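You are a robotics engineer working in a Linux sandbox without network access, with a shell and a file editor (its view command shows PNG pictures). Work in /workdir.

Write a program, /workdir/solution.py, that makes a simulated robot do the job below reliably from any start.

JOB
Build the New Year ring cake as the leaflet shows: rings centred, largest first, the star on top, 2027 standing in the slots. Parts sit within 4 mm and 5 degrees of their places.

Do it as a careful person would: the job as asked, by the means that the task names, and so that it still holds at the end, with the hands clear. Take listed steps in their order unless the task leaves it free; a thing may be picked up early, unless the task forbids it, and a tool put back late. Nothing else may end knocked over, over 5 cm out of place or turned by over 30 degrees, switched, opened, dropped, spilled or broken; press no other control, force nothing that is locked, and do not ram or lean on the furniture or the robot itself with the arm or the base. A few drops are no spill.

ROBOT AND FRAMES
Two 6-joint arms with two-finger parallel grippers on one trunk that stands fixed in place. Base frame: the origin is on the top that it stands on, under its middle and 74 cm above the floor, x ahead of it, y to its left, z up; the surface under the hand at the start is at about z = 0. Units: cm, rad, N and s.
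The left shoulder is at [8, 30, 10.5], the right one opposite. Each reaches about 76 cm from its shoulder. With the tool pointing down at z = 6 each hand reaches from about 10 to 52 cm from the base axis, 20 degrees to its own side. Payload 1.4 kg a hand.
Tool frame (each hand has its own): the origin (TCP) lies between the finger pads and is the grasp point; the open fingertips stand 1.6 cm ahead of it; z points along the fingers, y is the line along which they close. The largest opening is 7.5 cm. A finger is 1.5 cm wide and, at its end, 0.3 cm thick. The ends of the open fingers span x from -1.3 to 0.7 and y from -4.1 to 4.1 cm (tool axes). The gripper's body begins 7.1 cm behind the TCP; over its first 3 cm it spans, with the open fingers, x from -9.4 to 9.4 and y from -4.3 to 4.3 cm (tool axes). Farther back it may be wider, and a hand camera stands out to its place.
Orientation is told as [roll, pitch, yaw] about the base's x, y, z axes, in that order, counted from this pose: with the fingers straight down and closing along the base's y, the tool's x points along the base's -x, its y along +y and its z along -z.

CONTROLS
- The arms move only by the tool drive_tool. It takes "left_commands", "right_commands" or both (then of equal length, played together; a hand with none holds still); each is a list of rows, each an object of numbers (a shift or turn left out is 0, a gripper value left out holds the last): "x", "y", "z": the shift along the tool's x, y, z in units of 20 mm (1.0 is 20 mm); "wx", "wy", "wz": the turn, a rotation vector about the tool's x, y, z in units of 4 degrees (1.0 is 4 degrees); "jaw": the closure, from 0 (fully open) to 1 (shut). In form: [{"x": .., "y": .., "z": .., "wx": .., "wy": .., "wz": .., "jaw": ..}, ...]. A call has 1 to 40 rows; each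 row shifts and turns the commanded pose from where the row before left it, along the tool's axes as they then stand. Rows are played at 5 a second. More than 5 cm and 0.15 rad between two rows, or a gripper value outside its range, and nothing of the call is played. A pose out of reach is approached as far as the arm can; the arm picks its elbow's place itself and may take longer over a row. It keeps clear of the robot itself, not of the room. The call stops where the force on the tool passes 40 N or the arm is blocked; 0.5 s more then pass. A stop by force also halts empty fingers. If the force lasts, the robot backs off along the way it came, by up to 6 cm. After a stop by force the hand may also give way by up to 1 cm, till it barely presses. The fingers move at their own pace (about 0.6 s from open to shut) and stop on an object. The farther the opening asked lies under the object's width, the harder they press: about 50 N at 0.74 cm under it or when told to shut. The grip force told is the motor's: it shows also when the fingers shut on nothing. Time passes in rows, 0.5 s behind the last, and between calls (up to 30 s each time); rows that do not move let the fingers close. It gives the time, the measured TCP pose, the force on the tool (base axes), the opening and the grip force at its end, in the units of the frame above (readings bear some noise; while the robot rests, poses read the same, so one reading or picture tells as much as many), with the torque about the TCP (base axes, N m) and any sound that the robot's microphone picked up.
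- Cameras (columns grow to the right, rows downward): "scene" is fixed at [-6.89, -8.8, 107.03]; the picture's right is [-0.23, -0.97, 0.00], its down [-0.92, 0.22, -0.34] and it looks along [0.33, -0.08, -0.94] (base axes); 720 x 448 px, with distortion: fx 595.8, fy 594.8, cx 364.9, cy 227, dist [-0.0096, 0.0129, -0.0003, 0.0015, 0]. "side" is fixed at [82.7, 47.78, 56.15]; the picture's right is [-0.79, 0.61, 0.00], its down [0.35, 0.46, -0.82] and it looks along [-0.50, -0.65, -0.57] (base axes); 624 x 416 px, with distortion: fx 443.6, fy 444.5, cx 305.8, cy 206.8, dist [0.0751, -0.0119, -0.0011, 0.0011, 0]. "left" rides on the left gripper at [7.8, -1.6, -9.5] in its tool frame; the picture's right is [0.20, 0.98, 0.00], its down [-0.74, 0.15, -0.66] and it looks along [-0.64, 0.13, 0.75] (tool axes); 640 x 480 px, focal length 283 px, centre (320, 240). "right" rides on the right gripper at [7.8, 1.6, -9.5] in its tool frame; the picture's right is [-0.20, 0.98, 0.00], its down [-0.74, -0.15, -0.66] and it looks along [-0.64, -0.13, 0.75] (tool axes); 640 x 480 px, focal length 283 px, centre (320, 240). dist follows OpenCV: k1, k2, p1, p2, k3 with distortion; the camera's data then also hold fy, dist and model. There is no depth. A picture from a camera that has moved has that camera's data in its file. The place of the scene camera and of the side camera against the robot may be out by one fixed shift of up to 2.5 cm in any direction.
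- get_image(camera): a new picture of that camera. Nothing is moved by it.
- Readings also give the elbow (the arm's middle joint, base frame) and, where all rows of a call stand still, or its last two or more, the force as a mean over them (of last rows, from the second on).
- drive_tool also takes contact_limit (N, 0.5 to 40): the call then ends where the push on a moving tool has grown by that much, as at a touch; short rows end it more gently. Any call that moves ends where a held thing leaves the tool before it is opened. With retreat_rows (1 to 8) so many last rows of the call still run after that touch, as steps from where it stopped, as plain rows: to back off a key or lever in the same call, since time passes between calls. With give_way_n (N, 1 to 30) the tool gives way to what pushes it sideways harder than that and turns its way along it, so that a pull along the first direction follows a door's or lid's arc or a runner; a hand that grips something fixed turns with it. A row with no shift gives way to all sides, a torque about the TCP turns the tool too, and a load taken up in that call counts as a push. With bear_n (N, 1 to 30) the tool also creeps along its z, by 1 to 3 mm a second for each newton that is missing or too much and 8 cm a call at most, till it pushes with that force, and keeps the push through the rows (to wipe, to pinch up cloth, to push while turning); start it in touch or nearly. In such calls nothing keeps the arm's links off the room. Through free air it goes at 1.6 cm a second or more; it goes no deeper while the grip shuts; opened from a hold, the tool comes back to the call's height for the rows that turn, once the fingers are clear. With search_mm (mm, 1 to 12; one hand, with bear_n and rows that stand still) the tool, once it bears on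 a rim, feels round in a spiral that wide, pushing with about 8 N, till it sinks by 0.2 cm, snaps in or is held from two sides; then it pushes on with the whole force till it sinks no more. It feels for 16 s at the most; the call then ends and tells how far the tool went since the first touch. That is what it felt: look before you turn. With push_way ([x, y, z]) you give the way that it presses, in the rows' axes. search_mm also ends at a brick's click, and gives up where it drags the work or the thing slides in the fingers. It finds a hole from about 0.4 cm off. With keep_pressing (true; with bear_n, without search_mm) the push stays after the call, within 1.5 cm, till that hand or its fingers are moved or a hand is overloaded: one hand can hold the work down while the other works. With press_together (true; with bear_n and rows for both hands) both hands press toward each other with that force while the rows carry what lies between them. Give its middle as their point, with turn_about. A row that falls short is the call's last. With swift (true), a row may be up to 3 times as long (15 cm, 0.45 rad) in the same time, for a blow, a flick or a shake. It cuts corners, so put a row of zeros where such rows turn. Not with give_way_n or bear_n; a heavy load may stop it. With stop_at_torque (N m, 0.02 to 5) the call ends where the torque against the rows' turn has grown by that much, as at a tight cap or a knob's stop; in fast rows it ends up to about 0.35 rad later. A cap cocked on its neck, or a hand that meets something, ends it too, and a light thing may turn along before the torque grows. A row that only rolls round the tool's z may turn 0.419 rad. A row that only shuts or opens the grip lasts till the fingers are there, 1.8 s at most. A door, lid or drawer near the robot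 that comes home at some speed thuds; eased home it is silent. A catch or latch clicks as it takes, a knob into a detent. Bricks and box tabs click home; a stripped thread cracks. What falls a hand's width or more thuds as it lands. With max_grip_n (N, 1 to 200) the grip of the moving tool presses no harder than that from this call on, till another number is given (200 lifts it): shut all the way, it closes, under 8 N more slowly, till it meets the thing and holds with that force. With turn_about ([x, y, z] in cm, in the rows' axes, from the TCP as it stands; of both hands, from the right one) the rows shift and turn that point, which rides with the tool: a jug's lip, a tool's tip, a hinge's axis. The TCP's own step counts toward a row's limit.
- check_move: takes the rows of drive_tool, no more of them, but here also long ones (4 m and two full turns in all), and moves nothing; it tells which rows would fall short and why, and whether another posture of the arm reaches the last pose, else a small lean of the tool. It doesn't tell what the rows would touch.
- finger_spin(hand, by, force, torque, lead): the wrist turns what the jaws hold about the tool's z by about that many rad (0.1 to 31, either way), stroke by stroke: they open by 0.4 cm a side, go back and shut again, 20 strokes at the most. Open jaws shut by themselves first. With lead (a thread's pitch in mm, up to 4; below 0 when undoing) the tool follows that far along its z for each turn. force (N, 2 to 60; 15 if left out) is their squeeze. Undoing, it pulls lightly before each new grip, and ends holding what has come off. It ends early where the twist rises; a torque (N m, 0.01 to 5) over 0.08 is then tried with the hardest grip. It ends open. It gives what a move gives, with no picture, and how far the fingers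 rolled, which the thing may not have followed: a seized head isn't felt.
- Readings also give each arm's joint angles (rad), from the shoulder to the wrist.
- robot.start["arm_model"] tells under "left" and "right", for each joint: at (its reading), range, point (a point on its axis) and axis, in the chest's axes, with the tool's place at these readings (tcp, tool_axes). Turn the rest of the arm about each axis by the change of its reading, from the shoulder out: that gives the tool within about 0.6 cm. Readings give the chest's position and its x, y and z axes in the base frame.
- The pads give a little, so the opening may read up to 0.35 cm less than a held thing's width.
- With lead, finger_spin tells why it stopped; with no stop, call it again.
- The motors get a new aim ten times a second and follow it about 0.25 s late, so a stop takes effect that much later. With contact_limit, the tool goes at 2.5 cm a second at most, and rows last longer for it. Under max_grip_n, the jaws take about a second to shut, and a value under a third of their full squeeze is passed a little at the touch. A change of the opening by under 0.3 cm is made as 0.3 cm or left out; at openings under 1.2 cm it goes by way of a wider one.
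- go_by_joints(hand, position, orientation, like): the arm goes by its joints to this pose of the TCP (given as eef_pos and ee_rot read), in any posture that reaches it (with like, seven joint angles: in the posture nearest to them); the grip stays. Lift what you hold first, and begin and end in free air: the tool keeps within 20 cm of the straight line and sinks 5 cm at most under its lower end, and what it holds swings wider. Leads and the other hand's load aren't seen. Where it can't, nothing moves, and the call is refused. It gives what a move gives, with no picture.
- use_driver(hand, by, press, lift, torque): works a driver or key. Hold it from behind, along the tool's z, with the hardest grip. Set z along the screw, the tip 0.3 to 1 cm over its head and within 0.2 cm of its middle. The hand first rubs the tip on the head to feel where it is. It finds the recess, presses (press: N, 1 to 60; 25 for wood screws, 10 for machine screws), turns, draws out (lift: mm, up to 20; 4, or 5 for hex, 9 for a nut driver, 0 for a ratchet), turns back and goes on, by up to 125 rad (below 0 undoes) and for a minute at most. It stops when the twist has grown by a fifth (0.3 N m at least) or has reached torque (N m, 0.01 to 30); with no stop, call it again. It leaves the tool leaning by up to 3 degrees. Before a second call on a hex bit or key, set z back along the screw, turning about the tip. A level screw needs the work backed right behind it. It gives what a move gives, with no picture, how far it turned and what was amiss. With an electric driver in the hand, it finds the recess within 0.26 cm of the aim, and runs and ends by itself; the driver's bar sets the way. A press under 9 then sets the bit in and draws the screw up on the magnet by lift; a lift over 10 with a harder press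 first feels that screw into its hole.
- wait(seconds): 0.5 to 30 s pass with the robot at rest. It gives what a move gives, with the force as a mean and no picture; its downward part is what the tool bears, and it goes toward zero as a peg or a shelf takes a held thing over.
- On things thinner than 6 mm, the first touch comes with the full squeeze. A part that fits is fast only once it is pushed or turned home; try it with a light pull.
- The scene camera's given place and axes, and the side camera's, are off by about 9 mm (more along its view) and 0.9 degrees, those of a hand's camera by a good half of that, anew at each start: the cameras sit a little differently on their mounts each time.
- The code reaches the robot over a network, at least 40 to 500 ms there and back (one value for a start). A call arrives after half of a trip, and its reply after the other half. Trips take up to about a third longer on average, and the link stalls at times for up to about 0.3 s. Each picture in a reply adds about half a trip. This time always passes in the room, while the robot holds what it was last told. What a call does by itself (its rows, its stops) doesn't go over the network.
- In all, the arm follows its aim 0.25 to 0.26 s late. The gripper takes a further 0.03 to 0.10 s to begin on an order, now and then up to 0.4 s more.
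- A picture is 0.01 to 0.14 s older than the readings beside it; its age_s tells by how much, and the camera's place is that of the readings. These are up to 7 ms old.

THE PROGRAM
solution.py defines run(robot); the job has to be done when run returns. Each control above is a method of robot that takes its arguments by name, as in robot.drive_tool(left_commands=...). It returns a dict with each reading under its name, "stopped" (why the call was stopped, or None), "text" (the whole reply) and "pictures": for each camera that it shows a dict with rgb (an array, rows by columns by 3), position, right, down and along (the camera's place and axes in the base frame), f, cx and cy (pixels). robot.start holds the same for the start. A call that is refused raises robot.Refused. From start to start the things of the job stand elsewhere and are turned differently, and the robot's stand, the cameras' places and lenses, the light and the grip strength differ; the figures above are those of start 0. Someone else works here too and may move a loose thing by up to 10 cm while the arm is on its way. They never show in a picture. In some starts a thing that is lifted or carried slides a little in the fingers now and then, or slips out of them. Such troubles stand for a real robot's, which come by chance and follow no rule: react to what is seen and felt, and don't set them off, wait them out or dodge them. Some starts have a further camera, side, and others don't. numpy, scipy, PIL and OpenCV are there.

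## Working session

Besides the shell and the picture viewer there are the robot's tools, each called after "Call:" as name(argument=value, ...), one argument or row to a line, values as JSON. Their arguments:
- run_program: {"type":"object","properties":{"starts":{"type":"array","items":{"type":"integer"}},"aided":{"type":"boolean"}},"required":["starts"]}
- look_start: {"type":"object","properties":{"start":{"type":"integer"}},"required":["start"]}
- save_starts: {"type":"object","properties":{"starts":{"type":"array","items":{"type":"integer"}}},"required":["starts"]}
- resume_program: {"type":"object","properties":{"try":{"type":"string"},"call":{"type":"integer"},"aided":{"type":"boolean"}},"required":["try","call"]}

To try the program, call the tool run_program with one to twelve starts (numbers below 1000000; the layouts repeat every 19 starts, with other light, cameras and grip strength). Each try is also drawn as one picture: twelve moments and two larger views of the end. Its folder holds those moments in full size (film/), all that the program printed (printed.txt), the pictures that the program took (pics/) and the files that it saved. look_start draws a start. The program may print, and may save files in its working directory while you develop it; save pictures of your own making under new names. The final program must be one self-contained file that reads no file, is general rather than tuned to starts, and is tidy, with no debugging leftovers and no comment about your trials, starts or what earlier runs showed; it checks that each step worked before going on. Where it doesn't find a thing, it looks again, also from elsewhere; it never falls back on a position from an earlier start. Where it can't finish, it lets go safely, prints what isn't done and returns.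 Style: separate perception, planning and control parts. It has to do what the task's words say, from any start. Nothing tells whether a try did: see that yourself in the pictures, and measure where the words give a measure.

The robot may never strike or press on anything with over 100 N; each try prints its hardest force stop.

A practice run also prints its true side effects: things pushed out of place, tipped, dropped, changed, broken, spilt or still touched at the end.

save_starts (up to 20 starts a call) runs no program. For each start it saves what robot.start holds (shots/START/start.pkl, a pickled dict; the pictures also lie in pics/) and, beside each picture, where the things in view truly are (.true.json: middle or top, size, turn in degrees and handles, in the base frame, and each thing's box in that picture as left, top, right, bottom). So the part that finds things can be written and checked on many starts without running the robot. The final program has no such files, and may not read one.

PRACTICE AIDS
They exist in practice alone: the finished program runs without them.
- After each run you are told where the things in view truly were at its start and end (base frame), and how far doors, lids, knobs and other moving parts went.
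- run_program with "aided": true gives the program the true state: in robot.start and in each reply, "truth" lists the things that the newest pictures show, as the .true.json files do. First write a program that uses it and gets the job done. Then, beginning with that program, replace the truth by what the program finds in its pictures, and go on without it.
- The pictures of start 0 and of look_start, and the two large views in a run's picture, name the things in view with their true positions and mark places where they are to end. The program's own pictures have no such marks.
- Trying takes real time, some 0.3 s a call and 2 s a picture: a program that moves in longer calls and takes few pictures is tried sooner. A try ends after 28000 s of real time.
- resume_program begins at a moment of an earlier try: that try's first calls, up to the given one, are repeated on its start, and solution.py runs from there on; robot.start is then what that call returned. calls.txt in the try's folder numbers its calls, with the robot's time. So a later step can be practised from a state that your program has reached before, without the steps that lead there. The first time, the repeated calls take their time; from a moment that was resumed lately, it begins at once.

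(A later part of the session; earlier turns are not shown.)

```bash
cd /workdir && ls -la src dev && cat src/10_geometry.py src/20_arm_model.py src/30_parts.py
```

```text
dev:
total 399488
drwxr-xr-x  2 agent agent      4096 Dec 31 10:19 .
drwxr-xr-x 10 agent agent      4096 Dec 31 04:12 ..
-rw-r--r--  1 agent agent      1224 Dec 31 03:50 a1.py
-rw-r--r--  1 agent agent      1582 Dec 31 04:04 a10.py
-rw-r--r--  1 agent agent      2043 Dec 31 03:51 a2.py
-rw-r--r--  1 agent agent      1816 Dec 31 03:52 a3.py
-rw-r--r--  1 agent agent      4077 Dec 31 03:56 a4.py
-rw-r--r--  1 agent agent      3616 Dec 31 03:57 a5.py
-rw-r--r--  1 agent agent      1139 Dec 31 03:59 a6.py
-rw-r--r--  1 agent agent       739 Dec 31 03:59 a7.py
-rw-r--r--  1 agent agent      1909 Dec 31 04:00 a8.py
-rw-r--r--  1 agent agent      1149 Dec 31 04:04 a9.py
-rw-r--r--  1 agent agent      2099 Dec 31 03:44 arm0.py
-rw-r--r--  1 agent agent      1364 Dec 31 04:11 b1.py
-rw-r--r--  1 agent agent      1458 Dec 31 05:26 b10.py
-rw-r--r--  1 agent agent      1555 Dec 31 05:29 b11.py
-rw-r--r--  1 agent agent      2442 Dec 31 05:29 b12.py
-rw-r--r--  1 agent agent      1243 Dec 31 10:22 b2.py
-rw-r--r--  1 agent agent       311 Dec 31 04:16 b3.py
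-rw-r--r--  1 agent agent       827 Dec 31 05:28 b4.py
-rw-r--r--  1 agent agent      2700 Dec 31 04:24 b5.py
-rw-r--r--  1 agent agent      1965 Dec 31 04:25 b6.py
-rw-r--r--  1 agent agent      1066 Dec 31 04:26 b7.py
-rw-r--r--  1 agent agent      1028 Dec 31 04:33 b8.py
-rw-r--r--  1 agent agent      1698 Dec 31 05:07 b9.py
-rwxr-xr-x  1 agent agent       146 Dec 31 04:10 build.sh
-rw-r--r--  1 agent agent       909 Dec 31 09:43 c1.py
-rw-r--r--  1 agent agent      1536 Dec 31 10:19 c2.py
-rw-r--r--  1 agent agent  14191588 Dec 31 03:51 cal1.pkl
-rw-r--r--  1 agent agent      2219 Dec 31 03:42 exp1.py
-rw-r--r--  1 agent agent      1437 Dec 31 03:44 exp2.py
-rw-r--r--  1 agent agent      2156 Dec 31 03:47 exp3.py
-rw-r--r--  1 agent agent      1458 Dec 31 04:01 exp4.py
-rw-r--r--  1 agent agent       635 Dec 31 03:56 finger.pkl
-rw-r--r--  1 agent agent      1872 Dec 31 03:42 kin.py
-rw-r--r--  1 agent agent     49807 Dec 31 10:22 lib.py
-rw-r--r--  1 agent agent       698 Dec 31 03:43 mont.py
-rw-r--r--  1 agent agent 375133461 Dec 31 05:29 obs.pkl
-rw-r--r--  1 agent agent  19473828 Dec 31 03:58 s16.pkl
-rw-r--r--  1 agent agent       411 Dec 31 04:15 show.py
-rw-r--r--  1 agent agent      3187 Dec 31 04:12 t1.py
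-rw-r--r--  1 agent agent      1608 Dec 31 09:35 t10.py
-rw-r--r--  1 agent agent      1624 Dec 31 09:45 t11.py
-rw-r--r--  1 agent agent      1671 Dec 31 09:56 t12.py
-rw-r--r--  1 agent agent       958 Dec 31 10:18 t13.py
-rw-r--r--  1 agent agent      1714 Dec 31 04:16 t2.py
-rw-r--r--  1 agent agent      1507 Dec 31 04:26 t3.py
-rw-r--r--  1 agent agent      1372 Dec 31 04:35 t4.py
-rw-r--r--  1 agent agent      1812 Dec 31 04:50 t5.py
-rw-r--r--  1 agent agent      2353 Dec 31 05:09 t6.py
-rw-r--r--  1 agent agent      4157 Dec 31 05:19 t7.py
-rw-r--r--  1 agent agent      4051 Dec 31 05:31 t8.py
-rw-r--r--  1 agent agent      1470 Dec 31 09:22 t9.py
-rw-r--r--  1 agent agent      3659 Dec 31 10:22 t_common.py
-rw-r--r--  1 agent agent         0 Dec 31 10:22 trace.txt
-rw-r--r--  1 agent agent      2990 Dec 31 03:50 vis0.py

src:
total 72
drwxr-xr-x  2 agent agent 4096 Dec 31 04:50 .
drwxr-xr-x 10 agent agent 4096 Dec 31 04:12 ..
-rw-r--r--  1 agent agent 3581 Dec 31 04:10 10_geometry.py
-rw-r--r--  1 agent agent 7183 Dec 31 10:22 20_arm_model.py
-rw-r--r--  1 agent agent 5132 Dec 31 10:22 30_parts.py
-rw-r--r--  1 agent agent 9812 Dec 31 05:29 40_view.py
-rw-r--r--  1 agent agent 3465 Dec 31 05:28 42_board.py
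-rw-r--r--  1 agent agent 4966 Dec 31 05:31 44_ring.py
-rw-r--r--  1 agent agent 9641 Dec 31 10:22 60_plan.py
-rw-r--r--  1 agent agent 6027 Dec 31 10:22 70_arm.py
"""Builds the New Year ring cake: ten rings, largest first, the star, then 2027.

Lengths are in cm and angles in rad. A pose is a 4 x 4 matrix; most functions also take
stacks of poses. The file has five parts: geometry, models, perception, planning, control.
"""
import itertools
from dataclasses import dataclass, field
from functools import cached_property

import cv2
import numpy as np
from scipy.optimize import least_squares
from scipy.spatial import ConvexHull
from scipy.spatial.transform import Rotation

# ======================================================================================
# Geometry
# ======================================================================================

UP = np.array([0.0, 0.0, 1.0])
FINGERS_DOWN = np.diag([-1.0, 1.0, -1.0, 1.0])


def shift(x=0.0, y=0.0, z=0.0):
    x, y, z = np.broadcast_arrays(x, y, z)
    pose = np.tile(np.eye(4), x.shape + (1, 1))
    pose[..., :3, 3] = np.stack([x, y, z], -1)
    return pose


def turn(axis, angle):
    """The pose turned about the x, y or z axis."""
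    i, j = {"x": (1, 2), "y": (2, 0), "z": (0, 1)}[axis]
    pose = np.tile(np.eye(4), np.shape(angle) + (1, 1))
    pose[..., i, i] = pose[..., j, j] = np.cos(angle)
    pose[..., j, i] = np.sin(angle)
    pose[..., i, j] = -np.sin(angle)
    return pose


def upright(x, y, z=0.0, yaw=0.0):
    return shift(x, y, z) @ turn("z", yaw)


def from_step(step):
    """The pose for six numbers: a shift and a rotation vector."""
    step = np.array(step, float)
    pose = shift(step[..., 0], step[..., 1], step[..., 2])
    turned = Rotation.from_rotvec(step[..., 3:].reshape(-1, 3)).as_matrix()
    pose[..., :3, :3] = turned.reshape(step.shape[:-1] + (3, 3))
    return pose


def to_step(pose):
    vector = Rotation.from_matrix(pose[..., :3, :3].reshape(-1, 3, 3)).as_rotvec()
    return np.concatenate([pose[..., :3, 3], vector.reshape(pose.shape[:-2] + (3,))], -1)


def inverse(pose):
    result = np.zeros_like(pose)
    result[..., :3, :3] = np.swapaxes(pose[..., :3, :3], -1, -2)
    result[..., :3, 3:] = -result[..., :3, :3] @ pose[..., :3, 3:]
    result[..., 3, 3] = 1.0
    return result


def apply(pose, points):
    """One point or a list of points, taken from the pose's frame to the outer one."""
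    points = np.asarray(points, float)
    if points.ndim == 1:
        return pose[..., :3, :3] @ points + pose[..., :3, 3]
    return points @ np.swapaxes(pose[..., :3, :3], -1, -2) + pose[..., None, :3, 3]


def origin(pose):
    return pose[..., :3, 3]


def yaw_of(pose):
    return np.arctan2(pose[..., 1, 0], pose[..., 0, 0])


def tilt_of(pose):
    return np.arccos(np.clip(pose[..., 2, 2], -1.0, 1.0))


def levelled(pose, z):
    return upright(pose[0, 3], pose[1, 3], z, yaw_of(pose))


def length(vectors):
    return np.linalg.norm(vectors, axis=-1)


def unit(vectors):
    return vectors / (length(vectors)[..., None] + 1e-12)


def wrap(angle):
    return (angle + np.pi) % (2 * np.pi) - np.pi


def circle(count):
    angle = np.linspace(0, 2 * np.pi, count, endpoint=False)
    return np.stack([np.cos(angle), np.sin(angle), 0 * angle], -1)


def grid(*axes):
    """All combinations of the given values, one array for each axis."""
    return [values.ravel() for values in np.meshgrid(*axes, indexing="ij")]


def span(half, step):
    count = int(np.ceil(half / step - 1e-9))
    return np.arange(-count, count + 1) * step


def between(start, goal, shares):
    """Poses on the straight way from start to goal."""
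    return start @ from_step(np.outer(shares, to_step(inverse(start) @ goal)))


# ======================================================================================
# Models: the arm and its hand
# ======================================================================================

SHOULDER = (2.0, 10.5)
UPPER_ARM = 26.4
FOREARM = np.hypot(6.0, 24.5)
FOREARM_CRANK = np.arctan2(6.0, 24.5)
WRIST_LINK = 7.4
WRIST_TO_TOOL = turn("x", -np.pi / 2) @ shift(4.4, 0.0, 16.63)
JOINT_LOW = np.array([-2.58, -1.536, 0.035, -1.536, 0.035, -2.059])
JOINT_HIGH = np.array([2.58, 2.059, 3.054, 1.536, 3.107, 2.059])
FULL_OPENING = 7.5

# Corners of one finger in the tool frame; y counts from its pad.
FINGER = {
    "tip": (0.45, 0.07, 1.74), "nail": (0.60, 0.30, 1.66), "knee": (0.68, 0.75, -1.18),
    "shoulder": (0.68, 2.66, -5.70), "heel": (-0.65, -0.03, 1.37), "back": (-5.02, 0.22, -3.65),
    "root": (0.68, 0.0, -5.70), "far root": (-8.6, 0.0, -5.70), "far shoulder": (-8.6, 2.0, -5.70),
}


def nominal_mount(side):
    """The pose of a hand's camera in its tool frame."""
    sign = 1.0 if side == "right" else -1.0
    mount = shift(7.8, 1.6 * sign, -9.45)
    mount[:3, :3] = Rotation.from_matrix([[-0.2028 * sign, -0.7382, -0.6433],
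                                          [0.9792, -0.1530 * sign, -0.1332 * sign],
                                          [0.0, -0.6570, 0.7539]]).as_matrix()
    return mount


def link_frames(joints):
    """The frames of the six joints and of the tool, from the arm's foot."""
    q = np.moveaxis(np.asarray(joints, float), -1, 0)
    steps = [turn("z", q[0]),
             shift(SHOULDER[0], 0, SHOULDER[1]) @ turn("y", q[1]),
             shift(z=UPPER_ARM) @ turn("y", q[2] - FOREARM_CRANK),
             shift(z=FOREARM) @ turn("y", q[3] + FOREARM_CRANK),
             shift(z=WRIST_LINK) @ turn("x", q[4]),
             turn("y", q[5]),
             WRIST_TO_TOOL]
    return list(itertools.accumulate(steps, np.matmul))


def forward(joints):
    return link_frames(joints)[-1]


def backward(tool):
    """The joint angles for a tool pose (elbow up); NaN where it is out of reach."""
    wrist = tool @ inverse(WRIST_TO_TOOL)
    x, y, z = np.moveaxis(origin(wrist), -1, 0)
    azimuth = np.arctan2(y, x)
    axes = turn("z", -azimuth) @ wrist
    pitch = np.arctan2(axes[..., 0, 1], axes[..., 2, 1]) % (2 * np.pi)
    swing = np.arccos(np.clip(axes[..., 1, 1], -1, 1))
    roll = np.arctan2(axes[..., 1, 0], -axes[..., 1, 2])
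    out = np.hypot(x, y) - SHOULDER[0] - WRIST_LINK * np.sin(pitch)
    up = z - SHOULDER[1] - WRIST_LINK * np.cos(pitch)
    cosine = (out ** 2 + up ** 2 - UPPER_ARM ** 2 - FOREARM ** 2) / (2 * UPPER_ARM * FOREARM)
    bend = np.arccos(np.where(np.abs(cosine) < 1, cosine, np.nan))
    lift = np.arctan2(out, up) - np.arctan2(FOREARM * np.sin(bend),
                                            UPPER_ARM + FOREARM * np.cos(bend))
    elbow = bend + FOREARM_CRANK
    return np.stack([azimuth, lift, elbow, pitch - lift - elbow, swing, roll], -1)


def joint_margin(joints):
    """How far (rad) a posture is from a joint's stop or from the stretched elbow."""
    low = JOINT_LOW + np.array([0, 0, FOREARM_CRANK + 0.25, 0, 0.3, 0])
    high = JOINT_HIGH - np.array([0, 0, 0.15, 0, 0.3, 0])
    margin = np.minimum(joints - low, high - joints).min(-1)
    return np.where(np.isnan(margin), -1.0, margin)


def self_clearance(joints):
    """How far the hand is from where the robot would stop it for the arm's own shoulder."""
    frames = link_frames(joints)
    spheres = np.array([(x, y, -5.5, 1.7) for x in (-7.8, -4.3, -0.9) for y in (-3.4, 0.0, 3.4)]
                       + [(8.4, y, -10.1, 0.7) for y in (-1.7, 1.7)]
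                       + [(3.5, 0, -10.5, 1.7), (-1.3, 0, -12.0, 4.0), (-4.4, 0, -17.0, 4.5)])
    centres = apply(inverse(frames[1]) @ frames[6], spheres[:, :3])
    upper_arm = np.hypot(length(centres[..., :2]), np.minimum(centres[..., 2], 0)) - 4.2
    return (np.minimum(length(centres) - 6.4, upper_arm) - spheres[:, 3]).min(-1)


def gravity_torques(joints):
    """The torque (N m) that the arm's own weight puts on each joint."""
    frames = link_frames(joints)
    places = [origin(frame) for frame in frames]
    weights = [(1, 13.7, (places[1] + places[2]) / 2), (2, 9.8, (places[2] + places[3]) / 2),
               (3, 3.9, places[4]), (5, 7.8, apply(frames[6], (-3.0, 0.0, -11.0)))]
    torques = np.zeros(np.shape(joints))
    for joint, axis in enumerate((2, 1, 1, 1, 0, 1)):
        moment = sum(np.cross(centre - places[joint], -UP) * weight / 100
                     for link, weight, centre in weights if link >= joint)
        torques[..., joint] = (moment * frames[joint][..., :3, axis]).sum(-1)
    return torques


class Calibration:
    """Maps an arm's joint readings to where its tool and camera truly are.

    The unknowns are the foot's place, joint offsets, sag and play under gravity, and the
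    camera's mount. They are fitted to camera poses that were measured on the cake board.
    """

    SPREAD = np.r_[[2.0] * 2, [0.05] * 6, [0.004] * 6, [0.006] * 6, [0.03] * 3, [0.003] * 3]

    def __init__(self, foot, mount):
        self.foot = foot
        self.seen_mount = mount
        self.values = np.zeros(len(self.SPREAD))
        self.sightings = []

    def _parts(self, values=None):
        values = self.values if values is None else values
        return np.split(values, [2, 8, 14, 20])

    def _error(self, torques, values=None):
        _, offset, sag, play, _ = self._parts(values)
        return offset + sag * torques + play * np.tanh(torques / 0.05)

    def base(self, values=None):
        return self.foot @ shift(*self._parts(values)[0])

    def mount(self, values=None):
        return self.seen_mount @ from_step(self._parts(values)[4])

    def true_joints(self, readings):
        return readings + self._error(gravity_torques(readings))

    def readings(self, true_joints):
        readings = true_joints - self._parts()[1]
        return true_joints - self._error(gravity_torques(readings))

    def tool(self, readings):
        return self.base() @ forward(self.true_joints(readings))

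    def camera(self, readings):
        return self.tool(readings) @ self.mount()

    def learn(self, readings, camera, landmark, covariance):
        """Adds a measured camera pose; the covariance is that of the landmark's pose."""
        covariance = covariance + np.diag([0.03] * 3 + [0.001] * 3) ** 2
        weight = np.linalg.cholesky(np.linalg.inv(covariance)).T
        self.sightings.append((readings, gravity_torques(readings), camera, landmark, weight))
        self.fit()

    def fit(self):
        readings, torques, cameras, landmarks, weights = map(np.array, zip(*self.sightings))
        measured = inverse(landmarks) @ cameras

        def misfit(values):
            tools = self.base(values) @ forward(readings + self._error(torques, values))
            steps = to_step(measured @ inverse(tools @ self.mount(values)) @ landmarks)
            return np.r_[(weights @ steps[..., None]).ravel(), values / self.SPREAD]

        self.values = least_squares(misfit, self.values, x_scale=self.SPREAD, loss="soft_l1",
                                    f_scale=2.0, max_nfev=15).x


# ======================================================================================
# Models: the cake
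# ======================================================================================

BOARD_HALF = (12.5, 11.0)
BOARD_TOP = 1.0
DISC_RADIUS = 8.7
DISC_AHEAD = 2.5
DISC_TOP = 1.2
SLOT_AHEAD = -10.25
SLOT_SIDEWAYS = (7.35, 2.45, -2.45, -7.35)
TRAY_TOP = 0.4
RACK_FLOOR = 0.8
RING_COUNT = 10
RING_WALL = 1.5
RING_HEIGHT = 1.4
SQUASH = 0.88
LEVEL_LEVER = 3.8
PEG_LENGTH = 1.0
SIDEWAYS = (-np.pi / 2, np.pi / 2)


def pinching(y, ends, middle, yaws, pitches):
    """Tool poses that close level about (0, y): the fingers reach down to the height ends,
    and their pads are centred on that point at the height middle."""
    corners = np.array([FINGER[name] for name in ("knee", "nail", "tip", "heel", "back")])
    poses = []
    for yaw, pitch in itertools.product(yaws, pitches):
        leaning = turn("y", pitch) @ FINGERS_DOWN
        x, _, z = apply(leaning, corners).T
        lowest = z.argmin()
        edges = [np.interp(z[lowest] + middle - ends, z[side], x[side])
                 for side in (np.s_[lowest::-1], np.s_[lowest:])]
        poses.append(upright(0, y, ends, yaw) @ shift(-np.mean(edges), 0, -z[lowest]) @ leaning)
    return np.array(poses)


@dataclass
class Grip:
    """A way to hold a part: tool poses in its frame, and the width between the fingers."""

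    poses: np.ndarray
    width: float
    opening: float
    cost: float = 0.0


class Part:
    """A part of the cake. Its frame lies under its middle, with z up and x away from its face."""

    name = ""
    symmetries = np.eye(4)[None]
    spheres = np.zeros((0, 4))
    squeeze = 12.0
    swing = 0.0

    def __init__(self):
        self.pose = None

    def swung(self, shares, squash=SQUASH):
        return shift(z=0.0 * np.asarray(shares))

    def columns(self):
        return [(x, y, radius, z + radius) for (x, y, z), radius
                in zip(apply(self.pose, self.spheres[:, :3]), self.spheres[:, 3])]


class Ring(Part):
    """A soft ring. It bears so little squeeze that a large one, held by its wall, would sag
    out of the fingers; so that is swung up about its far side and carried hanging."""

    symmetries = turn("z", np.linspace(-np.pi, np.pi, 24, endpoint=False))

    def __init__(self, level):
        super().__init__()
        self.level = level
        self.radius = 8.0 - 0.6 * level
        self.middle = self.radius - RING_WALL / 2
        self.waves = 26 - 2 * level
        self.name = f"the {2 * self.radius:.1f} cm ring"
        self.by_wall = 2 * self.radius > FULL_OPENING - 1.0
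        self.lever = self.middle if self.by_wall else 0.0
        self.squeeze = float(np.clip(2.2 * self.lever, 8.0, 10.0)) if self.by_wall else 3.0
        self.swing = np.arccos(LEVEL_LEVER ** 2 / max(self.lever, LEVEL_LEVER) ** 2)
        self.spheres = np.c_[circle(12) * self.middle + 0.7 * UP, np.full(12, 0.8)]

    def goal(self, board):
        return board @ shift(DISC_AHEAD, 0, DISC_TOP + self.level * RING_HEIGHT)

    def grips(self):
        poses = pinching(-self.lever, 0.15, 0.6, (0.0, np.pi), np.arange(-0.7, 0.25, 0.1))
        return [Grip(poses, RING_WALL, 3.0) if self.by_wall
                else Grip(poses, 2 * self.radius, FULL_OPENING)]

    def far_side(self, squash):
        return (self.middle + self.lever) * squash - self.lever

    def swung(self, shares, squash=SQUASH):
        pivot = shift(0, self.far_side(squash) + 0.4, 0.15)
        return pivot @ turn("x", -self.swing * np.asarray(shares)) @ inverse(pivot)

    def columns(self):
        x, y, z = origin(self.pose)
        return [(x, y, self.radius, z + RING_HEIGHT + self.radius * np.sin(tilt_of(self.pose)))]


class Star(Part):
    name = "the star"
    symmetries = turn("z", np.array([0.0, np.pi]))
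    spheres = np.array([(0, 0, 0.9, 0.9), (0, 0, 1.7, 1.5), (0, 0, 4.6, 2.3)])

    def goal(self, board):
        return board @ shift(DISC_AHEAD, 0, DISC_TOP + RING_COUNT * RING_HEIGHT - PEG_LENGTH)

    def grips(self):
        return [Grip(pinching(0, 4.3, 5.3, (0.0,), np.arange(-1.0, 0.65, 0.1)), 4.4, 6.4),
                Grip(pinching(0, 3.6, 4.7, SIDEWAYS, np.arange(-0.8, 0.65, 0.1)), 0.7, 3.0, 1.0)]


class Figure(Part):
    spheres = np.array([(0, y, z, 0.6) for y in (-1.15, 0, 1.15) for z in (0.6, 3.0, 5.2)])
    # For each digit, the height of its widest place, the middle of that and the width.
    WIDEST = {"0": (3.7, 0.0, 3.36), "2": (4.35, 0.08, 3.13), "7": (5.4, 0.0, 3.38)}

    def __init__(self, digit, slot):
        super().__init__()
        self.digit = digit
        self.slot = slot
        self.name = f"the figure {digit} for slot {slot + 1}"

    def goal(self, board):
        return board @ shift(SLOT_AHEAD, SLOT_SIDEWAYS[self.slot], BOARD_TOP)

    def grips(self):
        height, middle, width = self.WIDEST[self.digit]
        pitches = np.arange(-0.8, 0.65, 0.1)
        return [Grip(pinching(middle, height - 0.9, height, (0.0, np.pi), pitches), width,
                     width + 1.3),
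                Grip(pinching(0, 4.3, 5.4, SIDEWAYS, pitches), 0.8, 2.6)]
```

```bash
cd /workdir && cat src/40_view.py src/42_board.py src/44_ring.py
```

```text
# ======================================================================================
# Perception: pictures and the fitting of outlines
# ======================================================================================

DOUGH_HUE = np.array([0.34, 0.62])


def blurred(image, sigma=0.7):
    return cv2.GaussianBlur(image.astype(np.float32), (0, 0), sigma)


class View:
    """A picture, its camera's pose in the world and the pixels that the hand hides."""

    def __init__(self, picture, pose):
        self.rgb = picture["rgb"].astype(np.float32)
        self.pose = pose
        self.focal = np.array([picture["f"], picture.get("fy", picture["f"])])
        self.centre = np.array([picture["cx"], picture["cy"]]) - 0.5
        self.distortion = picture.get("dist", [0.0, 0.0])
        self.hidden = np.zeros(self.rgb.shape[:2], np.uint8)

    @property
    def eye(self):
        return origin(self.pose)

    @cached_property
    def warmth(self):
        """Red against blue, free of shading: high on cake and gold, low on slate and trays."""
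        red, blue = self.rgb[..., 0], self.rgb[..., 2]
        return blurred((red - blue) / (red + blue + 20))

    @cached_property
    def glow(self):
        """Red less blue in linear light, in which a blurred edge keeps its place."""
        linear = (self.rgb / 255) ** 2.2
        return blurred(linear[..., 0] - linear[..., 2])

    @cached_property
    def hue(self):
        """Red against green and green against blue, as logarithms."""
        levels = np.log(blurred(self.rgb) + 6)
        return levels[..., :2] - levels[..., 1:]

    @cached_property
    def dough(self):
        """About 1 on the rings, half that on gold and wood, and 0 on all that is grey."""
        return np.clip((self.hue / DOUGH_HUE).min(2), 0, 1.2)

    @cached_property
    def blue(self):
        return np.log(blurred(self.rgb[..., 2], 0.6) + 20)

    @cached_property
    def icing(self):
        """High on and near thin white lines."""
        lines = cv2.morphologyEx(self.blue, cv2.MORPH_TOPHAT, np.ones((7, 7), np.uint8))
        return blurred(np.clip(lines / 0.3, 0, 1), 2.0)

    @cached_property
    def brightness(self):
        return blurred(self.rgb.max(2) / 255, 0.6)

    def pixels(self, points):
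        local = apply(inverse(self.pose), points)
        flat = local[..., :2] / np.maximum(local[..., 2:], 0.5)
        if self.distortion[0]:
            square = np.minimum((flat ** 2).sum(-1, keepdims=True), 1.5)
            flat = flat * (1 + self.distortion[0] * square + self.distortion[1] * square ** 2)
        return flat * self.focal + self.centre

    def nearest(self, image, pixels):
        rows, columns = self.hidden.shape
        return image[np.clip(pixels[..., 1] + 0.5, 0, rows - 1).astype(int),
                     np.clip(pixels[..., 0] + 0.5, 0, columns - 1).astype(int)]

    def sample(self, image, pixels):
        return cv2.remap(image, pixels.astype(np.float32), None, cv2.INTER_LINEAR,
                         borderMode=cv2.BORDER_REPLICATE)

    def shows(self, pixels):
        inside = ((pixels > 3) & (pixels < np.array(self.hidden.shape[::-1]) - 4)).all(-1)
        return inside & (self.nearest(self.hidden, pixels) == 0)

    def hide(self, points, border=3):
        """Marks the pixels that a convex body with these corners covers."""
        hull = cv2.convexHull(np.clip(self.pixels(points), -3000, 3000).round().astype(np.int32))
        cv2.fillPoly(self.hidden, [hull], 1)
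        cv2.polylines(self.hidden, [hull], True, 1, 2 * border + 1)

    def hide_hand(self, tool, opening):
        for sign, names in itertools.product((-1, 1), (
                ("tip", "nail", "knee", "heel", "back"),
                ("knee", "shoulder", "back", "root", "far root", "far shoulder"))):
            corners = np.array([FINGER[name] for name in names])
            self.hide(apply(tool, (corners + (0, opening / 2, 0)) * (1, sign, 1)))
        self.hide(apply(tool, np.stack(grid((-8.8, 0.0), (-6.5, 6.5), (-12.0, -5.4)), -1)))


@dataclass
class Outline:
    """Points on a thing's edges, the edges' directions, the way inward and each edge's kind."""

    points: np.ndarray
    along: np.ndarray
    inward: np.ndarray
    kind: np.ndarray = 0

    def __post_init__(self):
        self.kind = np.broadcast_to(self.kind, len(self.points))

    @staticmethod
    def line(start, end, inward, count, trim=0.1, kind=0):
        start, end = np.array(start, float), np.array(end, float)
        shares = trim + (1 - 2 * trim) * (np.arange(count) + 0.5) / count
        return Outline(start + np.outer(shares, end - start),
                       np.tile(unit(end - start), (count, 1)), np.tile(inward, (count, 1)), kind)

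    @staticmethod
    def join(pieces):
        return Outline(*map(np.concatenate, zip(*(vars(piece).values() for piece in pieces))))

    def __getitem__(self, chosen):
        return Outline(*(values[chosen] for values in vars(self).values()))

    def seen_in(self, view, pose):
        """The pixels of the points, and unit normals there that point inward."""
        pixels = view.pixels(apply(pose, self.points))
        along = unit(view.pixels(apply(pose, self.points + 0.01 * self.along)) - pixels)
        inward = view.pixels(apply(pose, self.points + 0.01 * self.inward)) - pixels
        normals = along[:, ::-1] * (1, -1)
        return pixels, normals * np.where((normals * inward).sum(1) < 0, -1, 1)[:, None]


def outline_in(view, model, pose):
    """What the view shows of a model's outline."""
    outline = model.outline(apply(np.linalg.inv(pose), view.eye))
    return outline[view.shows(view.pixels(apply(pose, outline.points)))]


@dataclass
class Fit:
    """A measured pose, and how many of the outline's visible points bear it out."""

    pose: np.ndarray
    values: np.ndarray
    covariance: np.ndarray = None
    count: int = 0
    share: float = 0.0


def scan(view, image, pixels, normals, reach, margin):
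    """The image along each normal, in half pixels, out to reach and a margin more."""
    offsets = np.arange(-reach - margin, reach + margin + 0.01, 0.5)
    return view.sample(image, pixels[:, None] + normals[:, None] * offsets[:, None])


def find_peaks(values):
    """For each scan, the offset (px) of its peak from its middle, and the peak's height."""
    best = values.argmax(1)
    inner = np.clip(best, 1, values.shape[1] - 2)
    before, peak, after = (values[np.arange(len(best)), inner + k] for k in (-1, 0, 1))
    fraction = np.clip(0.5 * (before - after) / np.minimum(before - 2 * peak + after, -1e-9), -1, 1)
    return (inner + fraction - (values.shape[1] - 1) / 2) / 2, np.where(best == inner, peak, 0.0)


def find_steps(view, image, pixels, normals, reach):
    profile = scan(view, image, pixels, normals, reach, 1)
    return find_peaks(profile[:, 4:] - profile[:, :-4])


def around(pose):
    return lambda values: pose @ from_step(values)


def fit_outline(view, model, place, spread, reaches, values=None):
    """Moves a model till its outline lies on the picture's edges.

    place gives the model's pose for some values, which are expected within spread of zero.
    reaches are the distances (px) within which edges are sought, round by round.
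    """
    spread = np.asarray(spread, float)
    values = np.zeros(len(spread)) if values is None else values
    stiffness = np.diag(spread ** -2)
    for reach in reaches:
        pose = place(values)
        outline = outline_in(view, model, pose)
        if len(outline.points) < 8:
            return Fit(pose, values)
        pixels, normals = outline.seen_in(view, pose)
        offsets, found = model.edges(view, pose, outline, pixels, normals, reach)
        targets = pixels + normals * offsets[:, None]
        scale = max(model.roughness, reach / 5)
        for _ in range(4):
            poses = place(values + 1e-4 * np.eye(len(values) + 1, len(values), -1))
            errors = ((targets - view.pixels(apply(poses, outline.points))) * normals).sum(-1)
            error, slope = errors[0], (errors[0] - errors[1:]) / 1e-4
            weighted = slope * found / (1 + (error / scale) ** 2) / (2 * scale) ** 2
            information = weighted @ slope.T + stiffness
            values = values + np.linalg.solve(information, weighted @ error - stiffness @ values)
    agreeing = found & (np.abs(error) < 2 * model.roughness)
    return Fit(place(values), values, np.linalg.inv(information), agreeing.sum(), agreeing.mean())


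def search(view, model, place, spread, values=None, count=1500):
    """The values within spread for which the model scores best, by ever narrower draws."""
    random = np.random.default_rng(0)
    best = np.zeros((1, len(spread))) if values is None else values[None]
    for share in (1.0, 0.35, 0.12):
        outline = model.outline(apply(np.linalg.inv(place(best[0])), view.eye))
        outline = outline[::1 + len(outline.points) // 130]
        drawn = best[np.arange(count) % len(best)]
        drawn = np.vstack([best, drawn + random.normal(size=drawn.shape) * spread * share])
        best = drawn[np.argsort(-model.score(view, outline, place(drawn)))[:12]]
    return best[0]


def mean_shown(view, pixels, values):
    """The mean over the points in view; at least half of all points count."""
    shown = view.shows(pixels)
    return (values * shown).sum(-1) / np.maximum(shown.sum(-1), 0.5 * shown.shape[-1] + 1e-9)


def contrast(view, image, outline, poses, depth):
    """For each pose, the mean rise of the image across the outline."""
    inner, outer = (view.pixels(apply(poses, outline.points + sign * depth * outline.inward))
                    for sign in (1, -1))
    rise = view.nearest(image, inner) - view.nearest(image, outer)
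    return mean_shown(view, inner, rise * view.shows(outer))


# ======================================================================================
# Perception: the fingers and the board
# ======================================================================================


class FingerModel:
    """The silhouettes of both open fingers in the tool frame."""

    roughness = 0.4
    EDGES = (("tip", "nail", 2, (0, 0, 1)), ("nail", "knee", 8, (0, 1, 0)),
             ("knee", "shoulder", 16, (0, 1, 0)), ("tip", "heel", 5, (0, -1, 0)),
             ("heel", "back", 16, (0, -1, 0)))

    def __init__(self, opening):
        self.opening = opening

    def outline(self, eye):
        pieces = []
        for sign, (start, end, count, outward) in itertools.product((-1, 1), self.EDGES):
            ends = (np.array([FINGER[start], FINGER[end]]) + (0, self.opening / 2, 0))
            pieces.append(Outline.line(*ends * (1, sign, 1), np.multiply(outward, (1, sign, 1)),
                                       count))
        return Outline.join(pieces)

    def edges(self, view, pose, outline, pixels, normals, reach):
        offsets, size = find_steps(view, view.brightness, pixels, normals, reach)
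        return offsets, size > 0.05


def measure_mount(pictures, side, opening):
    """The camera's pose in the tool frame, from the fingers as it sees them in every picture."""
    blend = dict(pictures[0], rgb=np.mean([picture["rgb"] for picture in pictures], 0))
    view = View(blend, nominal_mount(side))
    model = FingerModel(opening)
    shifts = shift(*grid(span(1.8, 0.15), span(1.8, 0.15), span(1.8, 0.3)))
    scores = contrast(view, np.minimum(view.brightness, 0.55), model.outline(None), shifts, 0.15)
    fit = fit_outline(view, model, from_step, [1.0] * 3 + [0.008] * 3, (6, 4, 3, 2, 2),
                      to_step(shifts[scores.argmax()]))
    return inverse(fit.pose) @ view.pose, fit.share


class BoardModel:
    """The slate board with its gold disc; x points from the slots to the disc."""

    roughness = 0.35

    def outline(self, eye):
        radial = circle(120)
        pieces = [Outline(radial * DISC_RADIUS + (DISC_AHEAD, 0, BOARD_TOP + 0.08),
                          np.cross(UP, radial), -radial)]
        for outward in circle(4):
            middle = outward * (*BOARD_HALF, 0)
            half = np.cross(UP, outward) * (*BOARD_HALF, 0)
            if (eye - middle) @ outward < 0:
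                middle = middle + BOARD_TOP * UP
            else:
                middle = middle + (BOARD_TOP - 0.87) * UP
            pieces.append(Outline.line(middle - half, middle + half, outward, 40, 0.02))
        return Outline.join(pieces)

    def edges(self, view, pose, outline, pixels, normals, reach):
        image, least = (view.glow, 0.025) if reach < 5 else (view.warmth, 0.05)
        offsets, size = find_steps(view, image, pixels, normals, reach)
        return offsets, size > least


def measure_board(view, guess, doubt):
    """The board's pose as this view has it, sought within doubt (cm) of the guess."""
    model = BoardModel()
    if doubt > 1.0:
        poses = guess @ upright(*grid(span(doubt, 0.8), span(doubt, 0.8), span(doubt / 3, 1.5),
                                      span(doubt / 50, 0.06)))
        outline = model.outline(apply(inverse(guess), view.eye))[::4]
        guess = poses[contrast(view, view.warmth, outline, poses, 0.7).argmax()]
    return fit_outline(view, model, around(guess), [3.0] * 3 + [0.1] * 3, (16, 12, 8, 4, 3, 2))


# ======================================================================================
# Perception: rings
# ======================================================================================

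SILHOUETTE, ICING = 0, 1


def likeness(hues, hue):
    """1 for the given hue, falling to 0 for others."""
    return np.exp(-0.5 * (((hues - hue) / (0.11, 0.2)) ** 2).sum(-1))


class RingModel:
    """The inner and outer silhouette of a ring, and the wave of icing round its outside."""

    roughness = 0.6
    SECTION = np.array([(-0.15, 0.0), (-0.01, 0.2), (0.0, 0.8), (-0.45, 1.4),
                        (-1.18, 1.4), (-1.52, 0.82), (-1.5, 0.22), (-1.32, 0.0)])
    WAVE = np.array([(0.01, 0.28), (0.06, 0.47), (0.01, 0.83), (-0.2, 1.21), (-0.33, 1.35)])

    def __init__(self, ring):
        self.radius = ring.radius
        self.middle = ring.middle
        self.waves = ring.waves
        self.radial = circle(int(30 + 9 * ring.radius))
        self.crest = self.radial * ring.middle + RING_HEIGHT * UP

    def silhouette(self, eye):
        section = self.SECTION + (self.radius, 0)
        radius, height = section.T
        bearing = np.arctan2(radius - (self.radial @ eye)[:, None], eye[2] - height)
        pieces = []
        for sign in (1, -1):
            touched = section[(sign * bearing).argmax(1)]
            points = self.radial * touched[:, :1] + UP * touched[:, 1:]
            along = unit(np.roll(points, -1, 0) - np.roll(points, 1, 0))
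            slope = sign * (sign * bearing).max(1)[:, None]
            inward = -sign * (self.radial * np.cos(slope) + UP * np.sin(slope))
            pieces.append(Outline(points, along, inward, SILHOUETTE))
        return Outline.join(pieces)

    def icing(self, eye):
        radial = circle(8 * self.waves)
        offset, height = np.tile(self.WAVE[[2, 3, 4, 3, 2, 1, 0, 1]].T, self.waves)
        corners = radial * (self.radius + offset)[:, None] + np.outer(height, UP)
        points = (corners + np.roll(corners, -1, 0)) / 2
        along = unit(np.roll(corners, -1, 0) - corners)
        outward = unit(points - radial * self.middle - 0.6 * UP)
        wave = Outline(points, along, np.cross(along, outward), ICING)
        return wave[(outward * unit(eye - points)).sum(1) > 0.25]

    def outline(self, eye):
        outline = Outline.join([self.silhouette(eye), self.icing(eye)])
        rays = outline.points + np.multiply.outer(np.arange(0.8, 2 * self.radius, 0.5),
                                                  unit(eye - outline.points))
        covered = np.hypot(length(rays[..., :2]) - self.middle, rays[..., 2] - 0.68) < 0.64
        return outline[~covered.any(0)]

    def edges(self, view, pose, outline, pixels, normals, reach):
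        crest = view.pixels(apply(pose, self.crest))
        hues = view.nearest(view.hue, crest)[view.shows(crest)]
        hues = np.vstack([hues[likeness(hues, DOUGH_HUE) > 0.2], DOUGH_HUE])
        dough = np.sqrt(likeness(scan(view, view.hue, pixels, normals, reach, 1),
                                 np.median(hues, 0)))
        offsets, rise = find_peaks(dough[:, 4:] - dough[:, :-4])
        blue = scan(view, view.blue, pixels, normals, reach, 3)
        lines, height = find_peaks(blue[:, 6:-6] - np.maximum(blue[:, :-12], blue[:, 12:]))
        icing = outline.kind == ICING
        return np.where(icing, lines, offsets), np.where(icing, height > 0.12, rise > 0.15)

    def score(self, view, outline, poses):
        icing = view.pixels(apply(poses, outline.points[outline.kind == ICING]))
        return (contrast(view, view.dough, outline[outline.kind == SILHOUETTE], poses, 0.3)
                + 0.5 * mean_shown(view, icing, view.nearest(view.icing, icing)))


def fit_ring(view, ring, place, spread):
    """Fits a ring by search and then by its edges; the last value turns its icing."""
    model = RingModel(ring)
    spread = np.r_[spread, np.pi / ring.waves]
    values = search(view, model, place, spread)
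    spread[-1] = 10.0
    trials = values + np.outer(np.arange(16) * np.pi / 8 / ring.waves, np.eye(len(spread))[-1])
    outline = outline_in(view, model, place(values))
    values = trials[model.score(view, outline, place(trials)).argmax()]
    return fit_outline(view, model, place, spread, (8, 5, 3, 2), values)


def measure_held_ring(view, ring, expected):
    """The fit of a ring that is squashed in the fingers, and the pose that it relaxes to."""
    pinch = shift(0, -ring.lever, RING_HEIGHT / 2)

    def place(values):
        squash = np.tile(np.eye(4), values.shape[:-1] + (1, 1))
        squash[..., 1, 1] = SQUASH + values[..., 6]
        return (expected @ pinch @ from_step(values[..., :6]) @ turn("z", values[..., 7]) @ squash
                @ turn("z", -values[..., 7]) @ inverse(pinch) @ turn("z", values[..., 8]))

    fit = fit_ring(view, ring, place, [0.1, 0.12, 0.3, 0.1, 0.03, 0.07, 0.05, 0.1])
    return fit, expected @ pinch @ from_step(fit.values[:6]) @ inverse(pinch)
```

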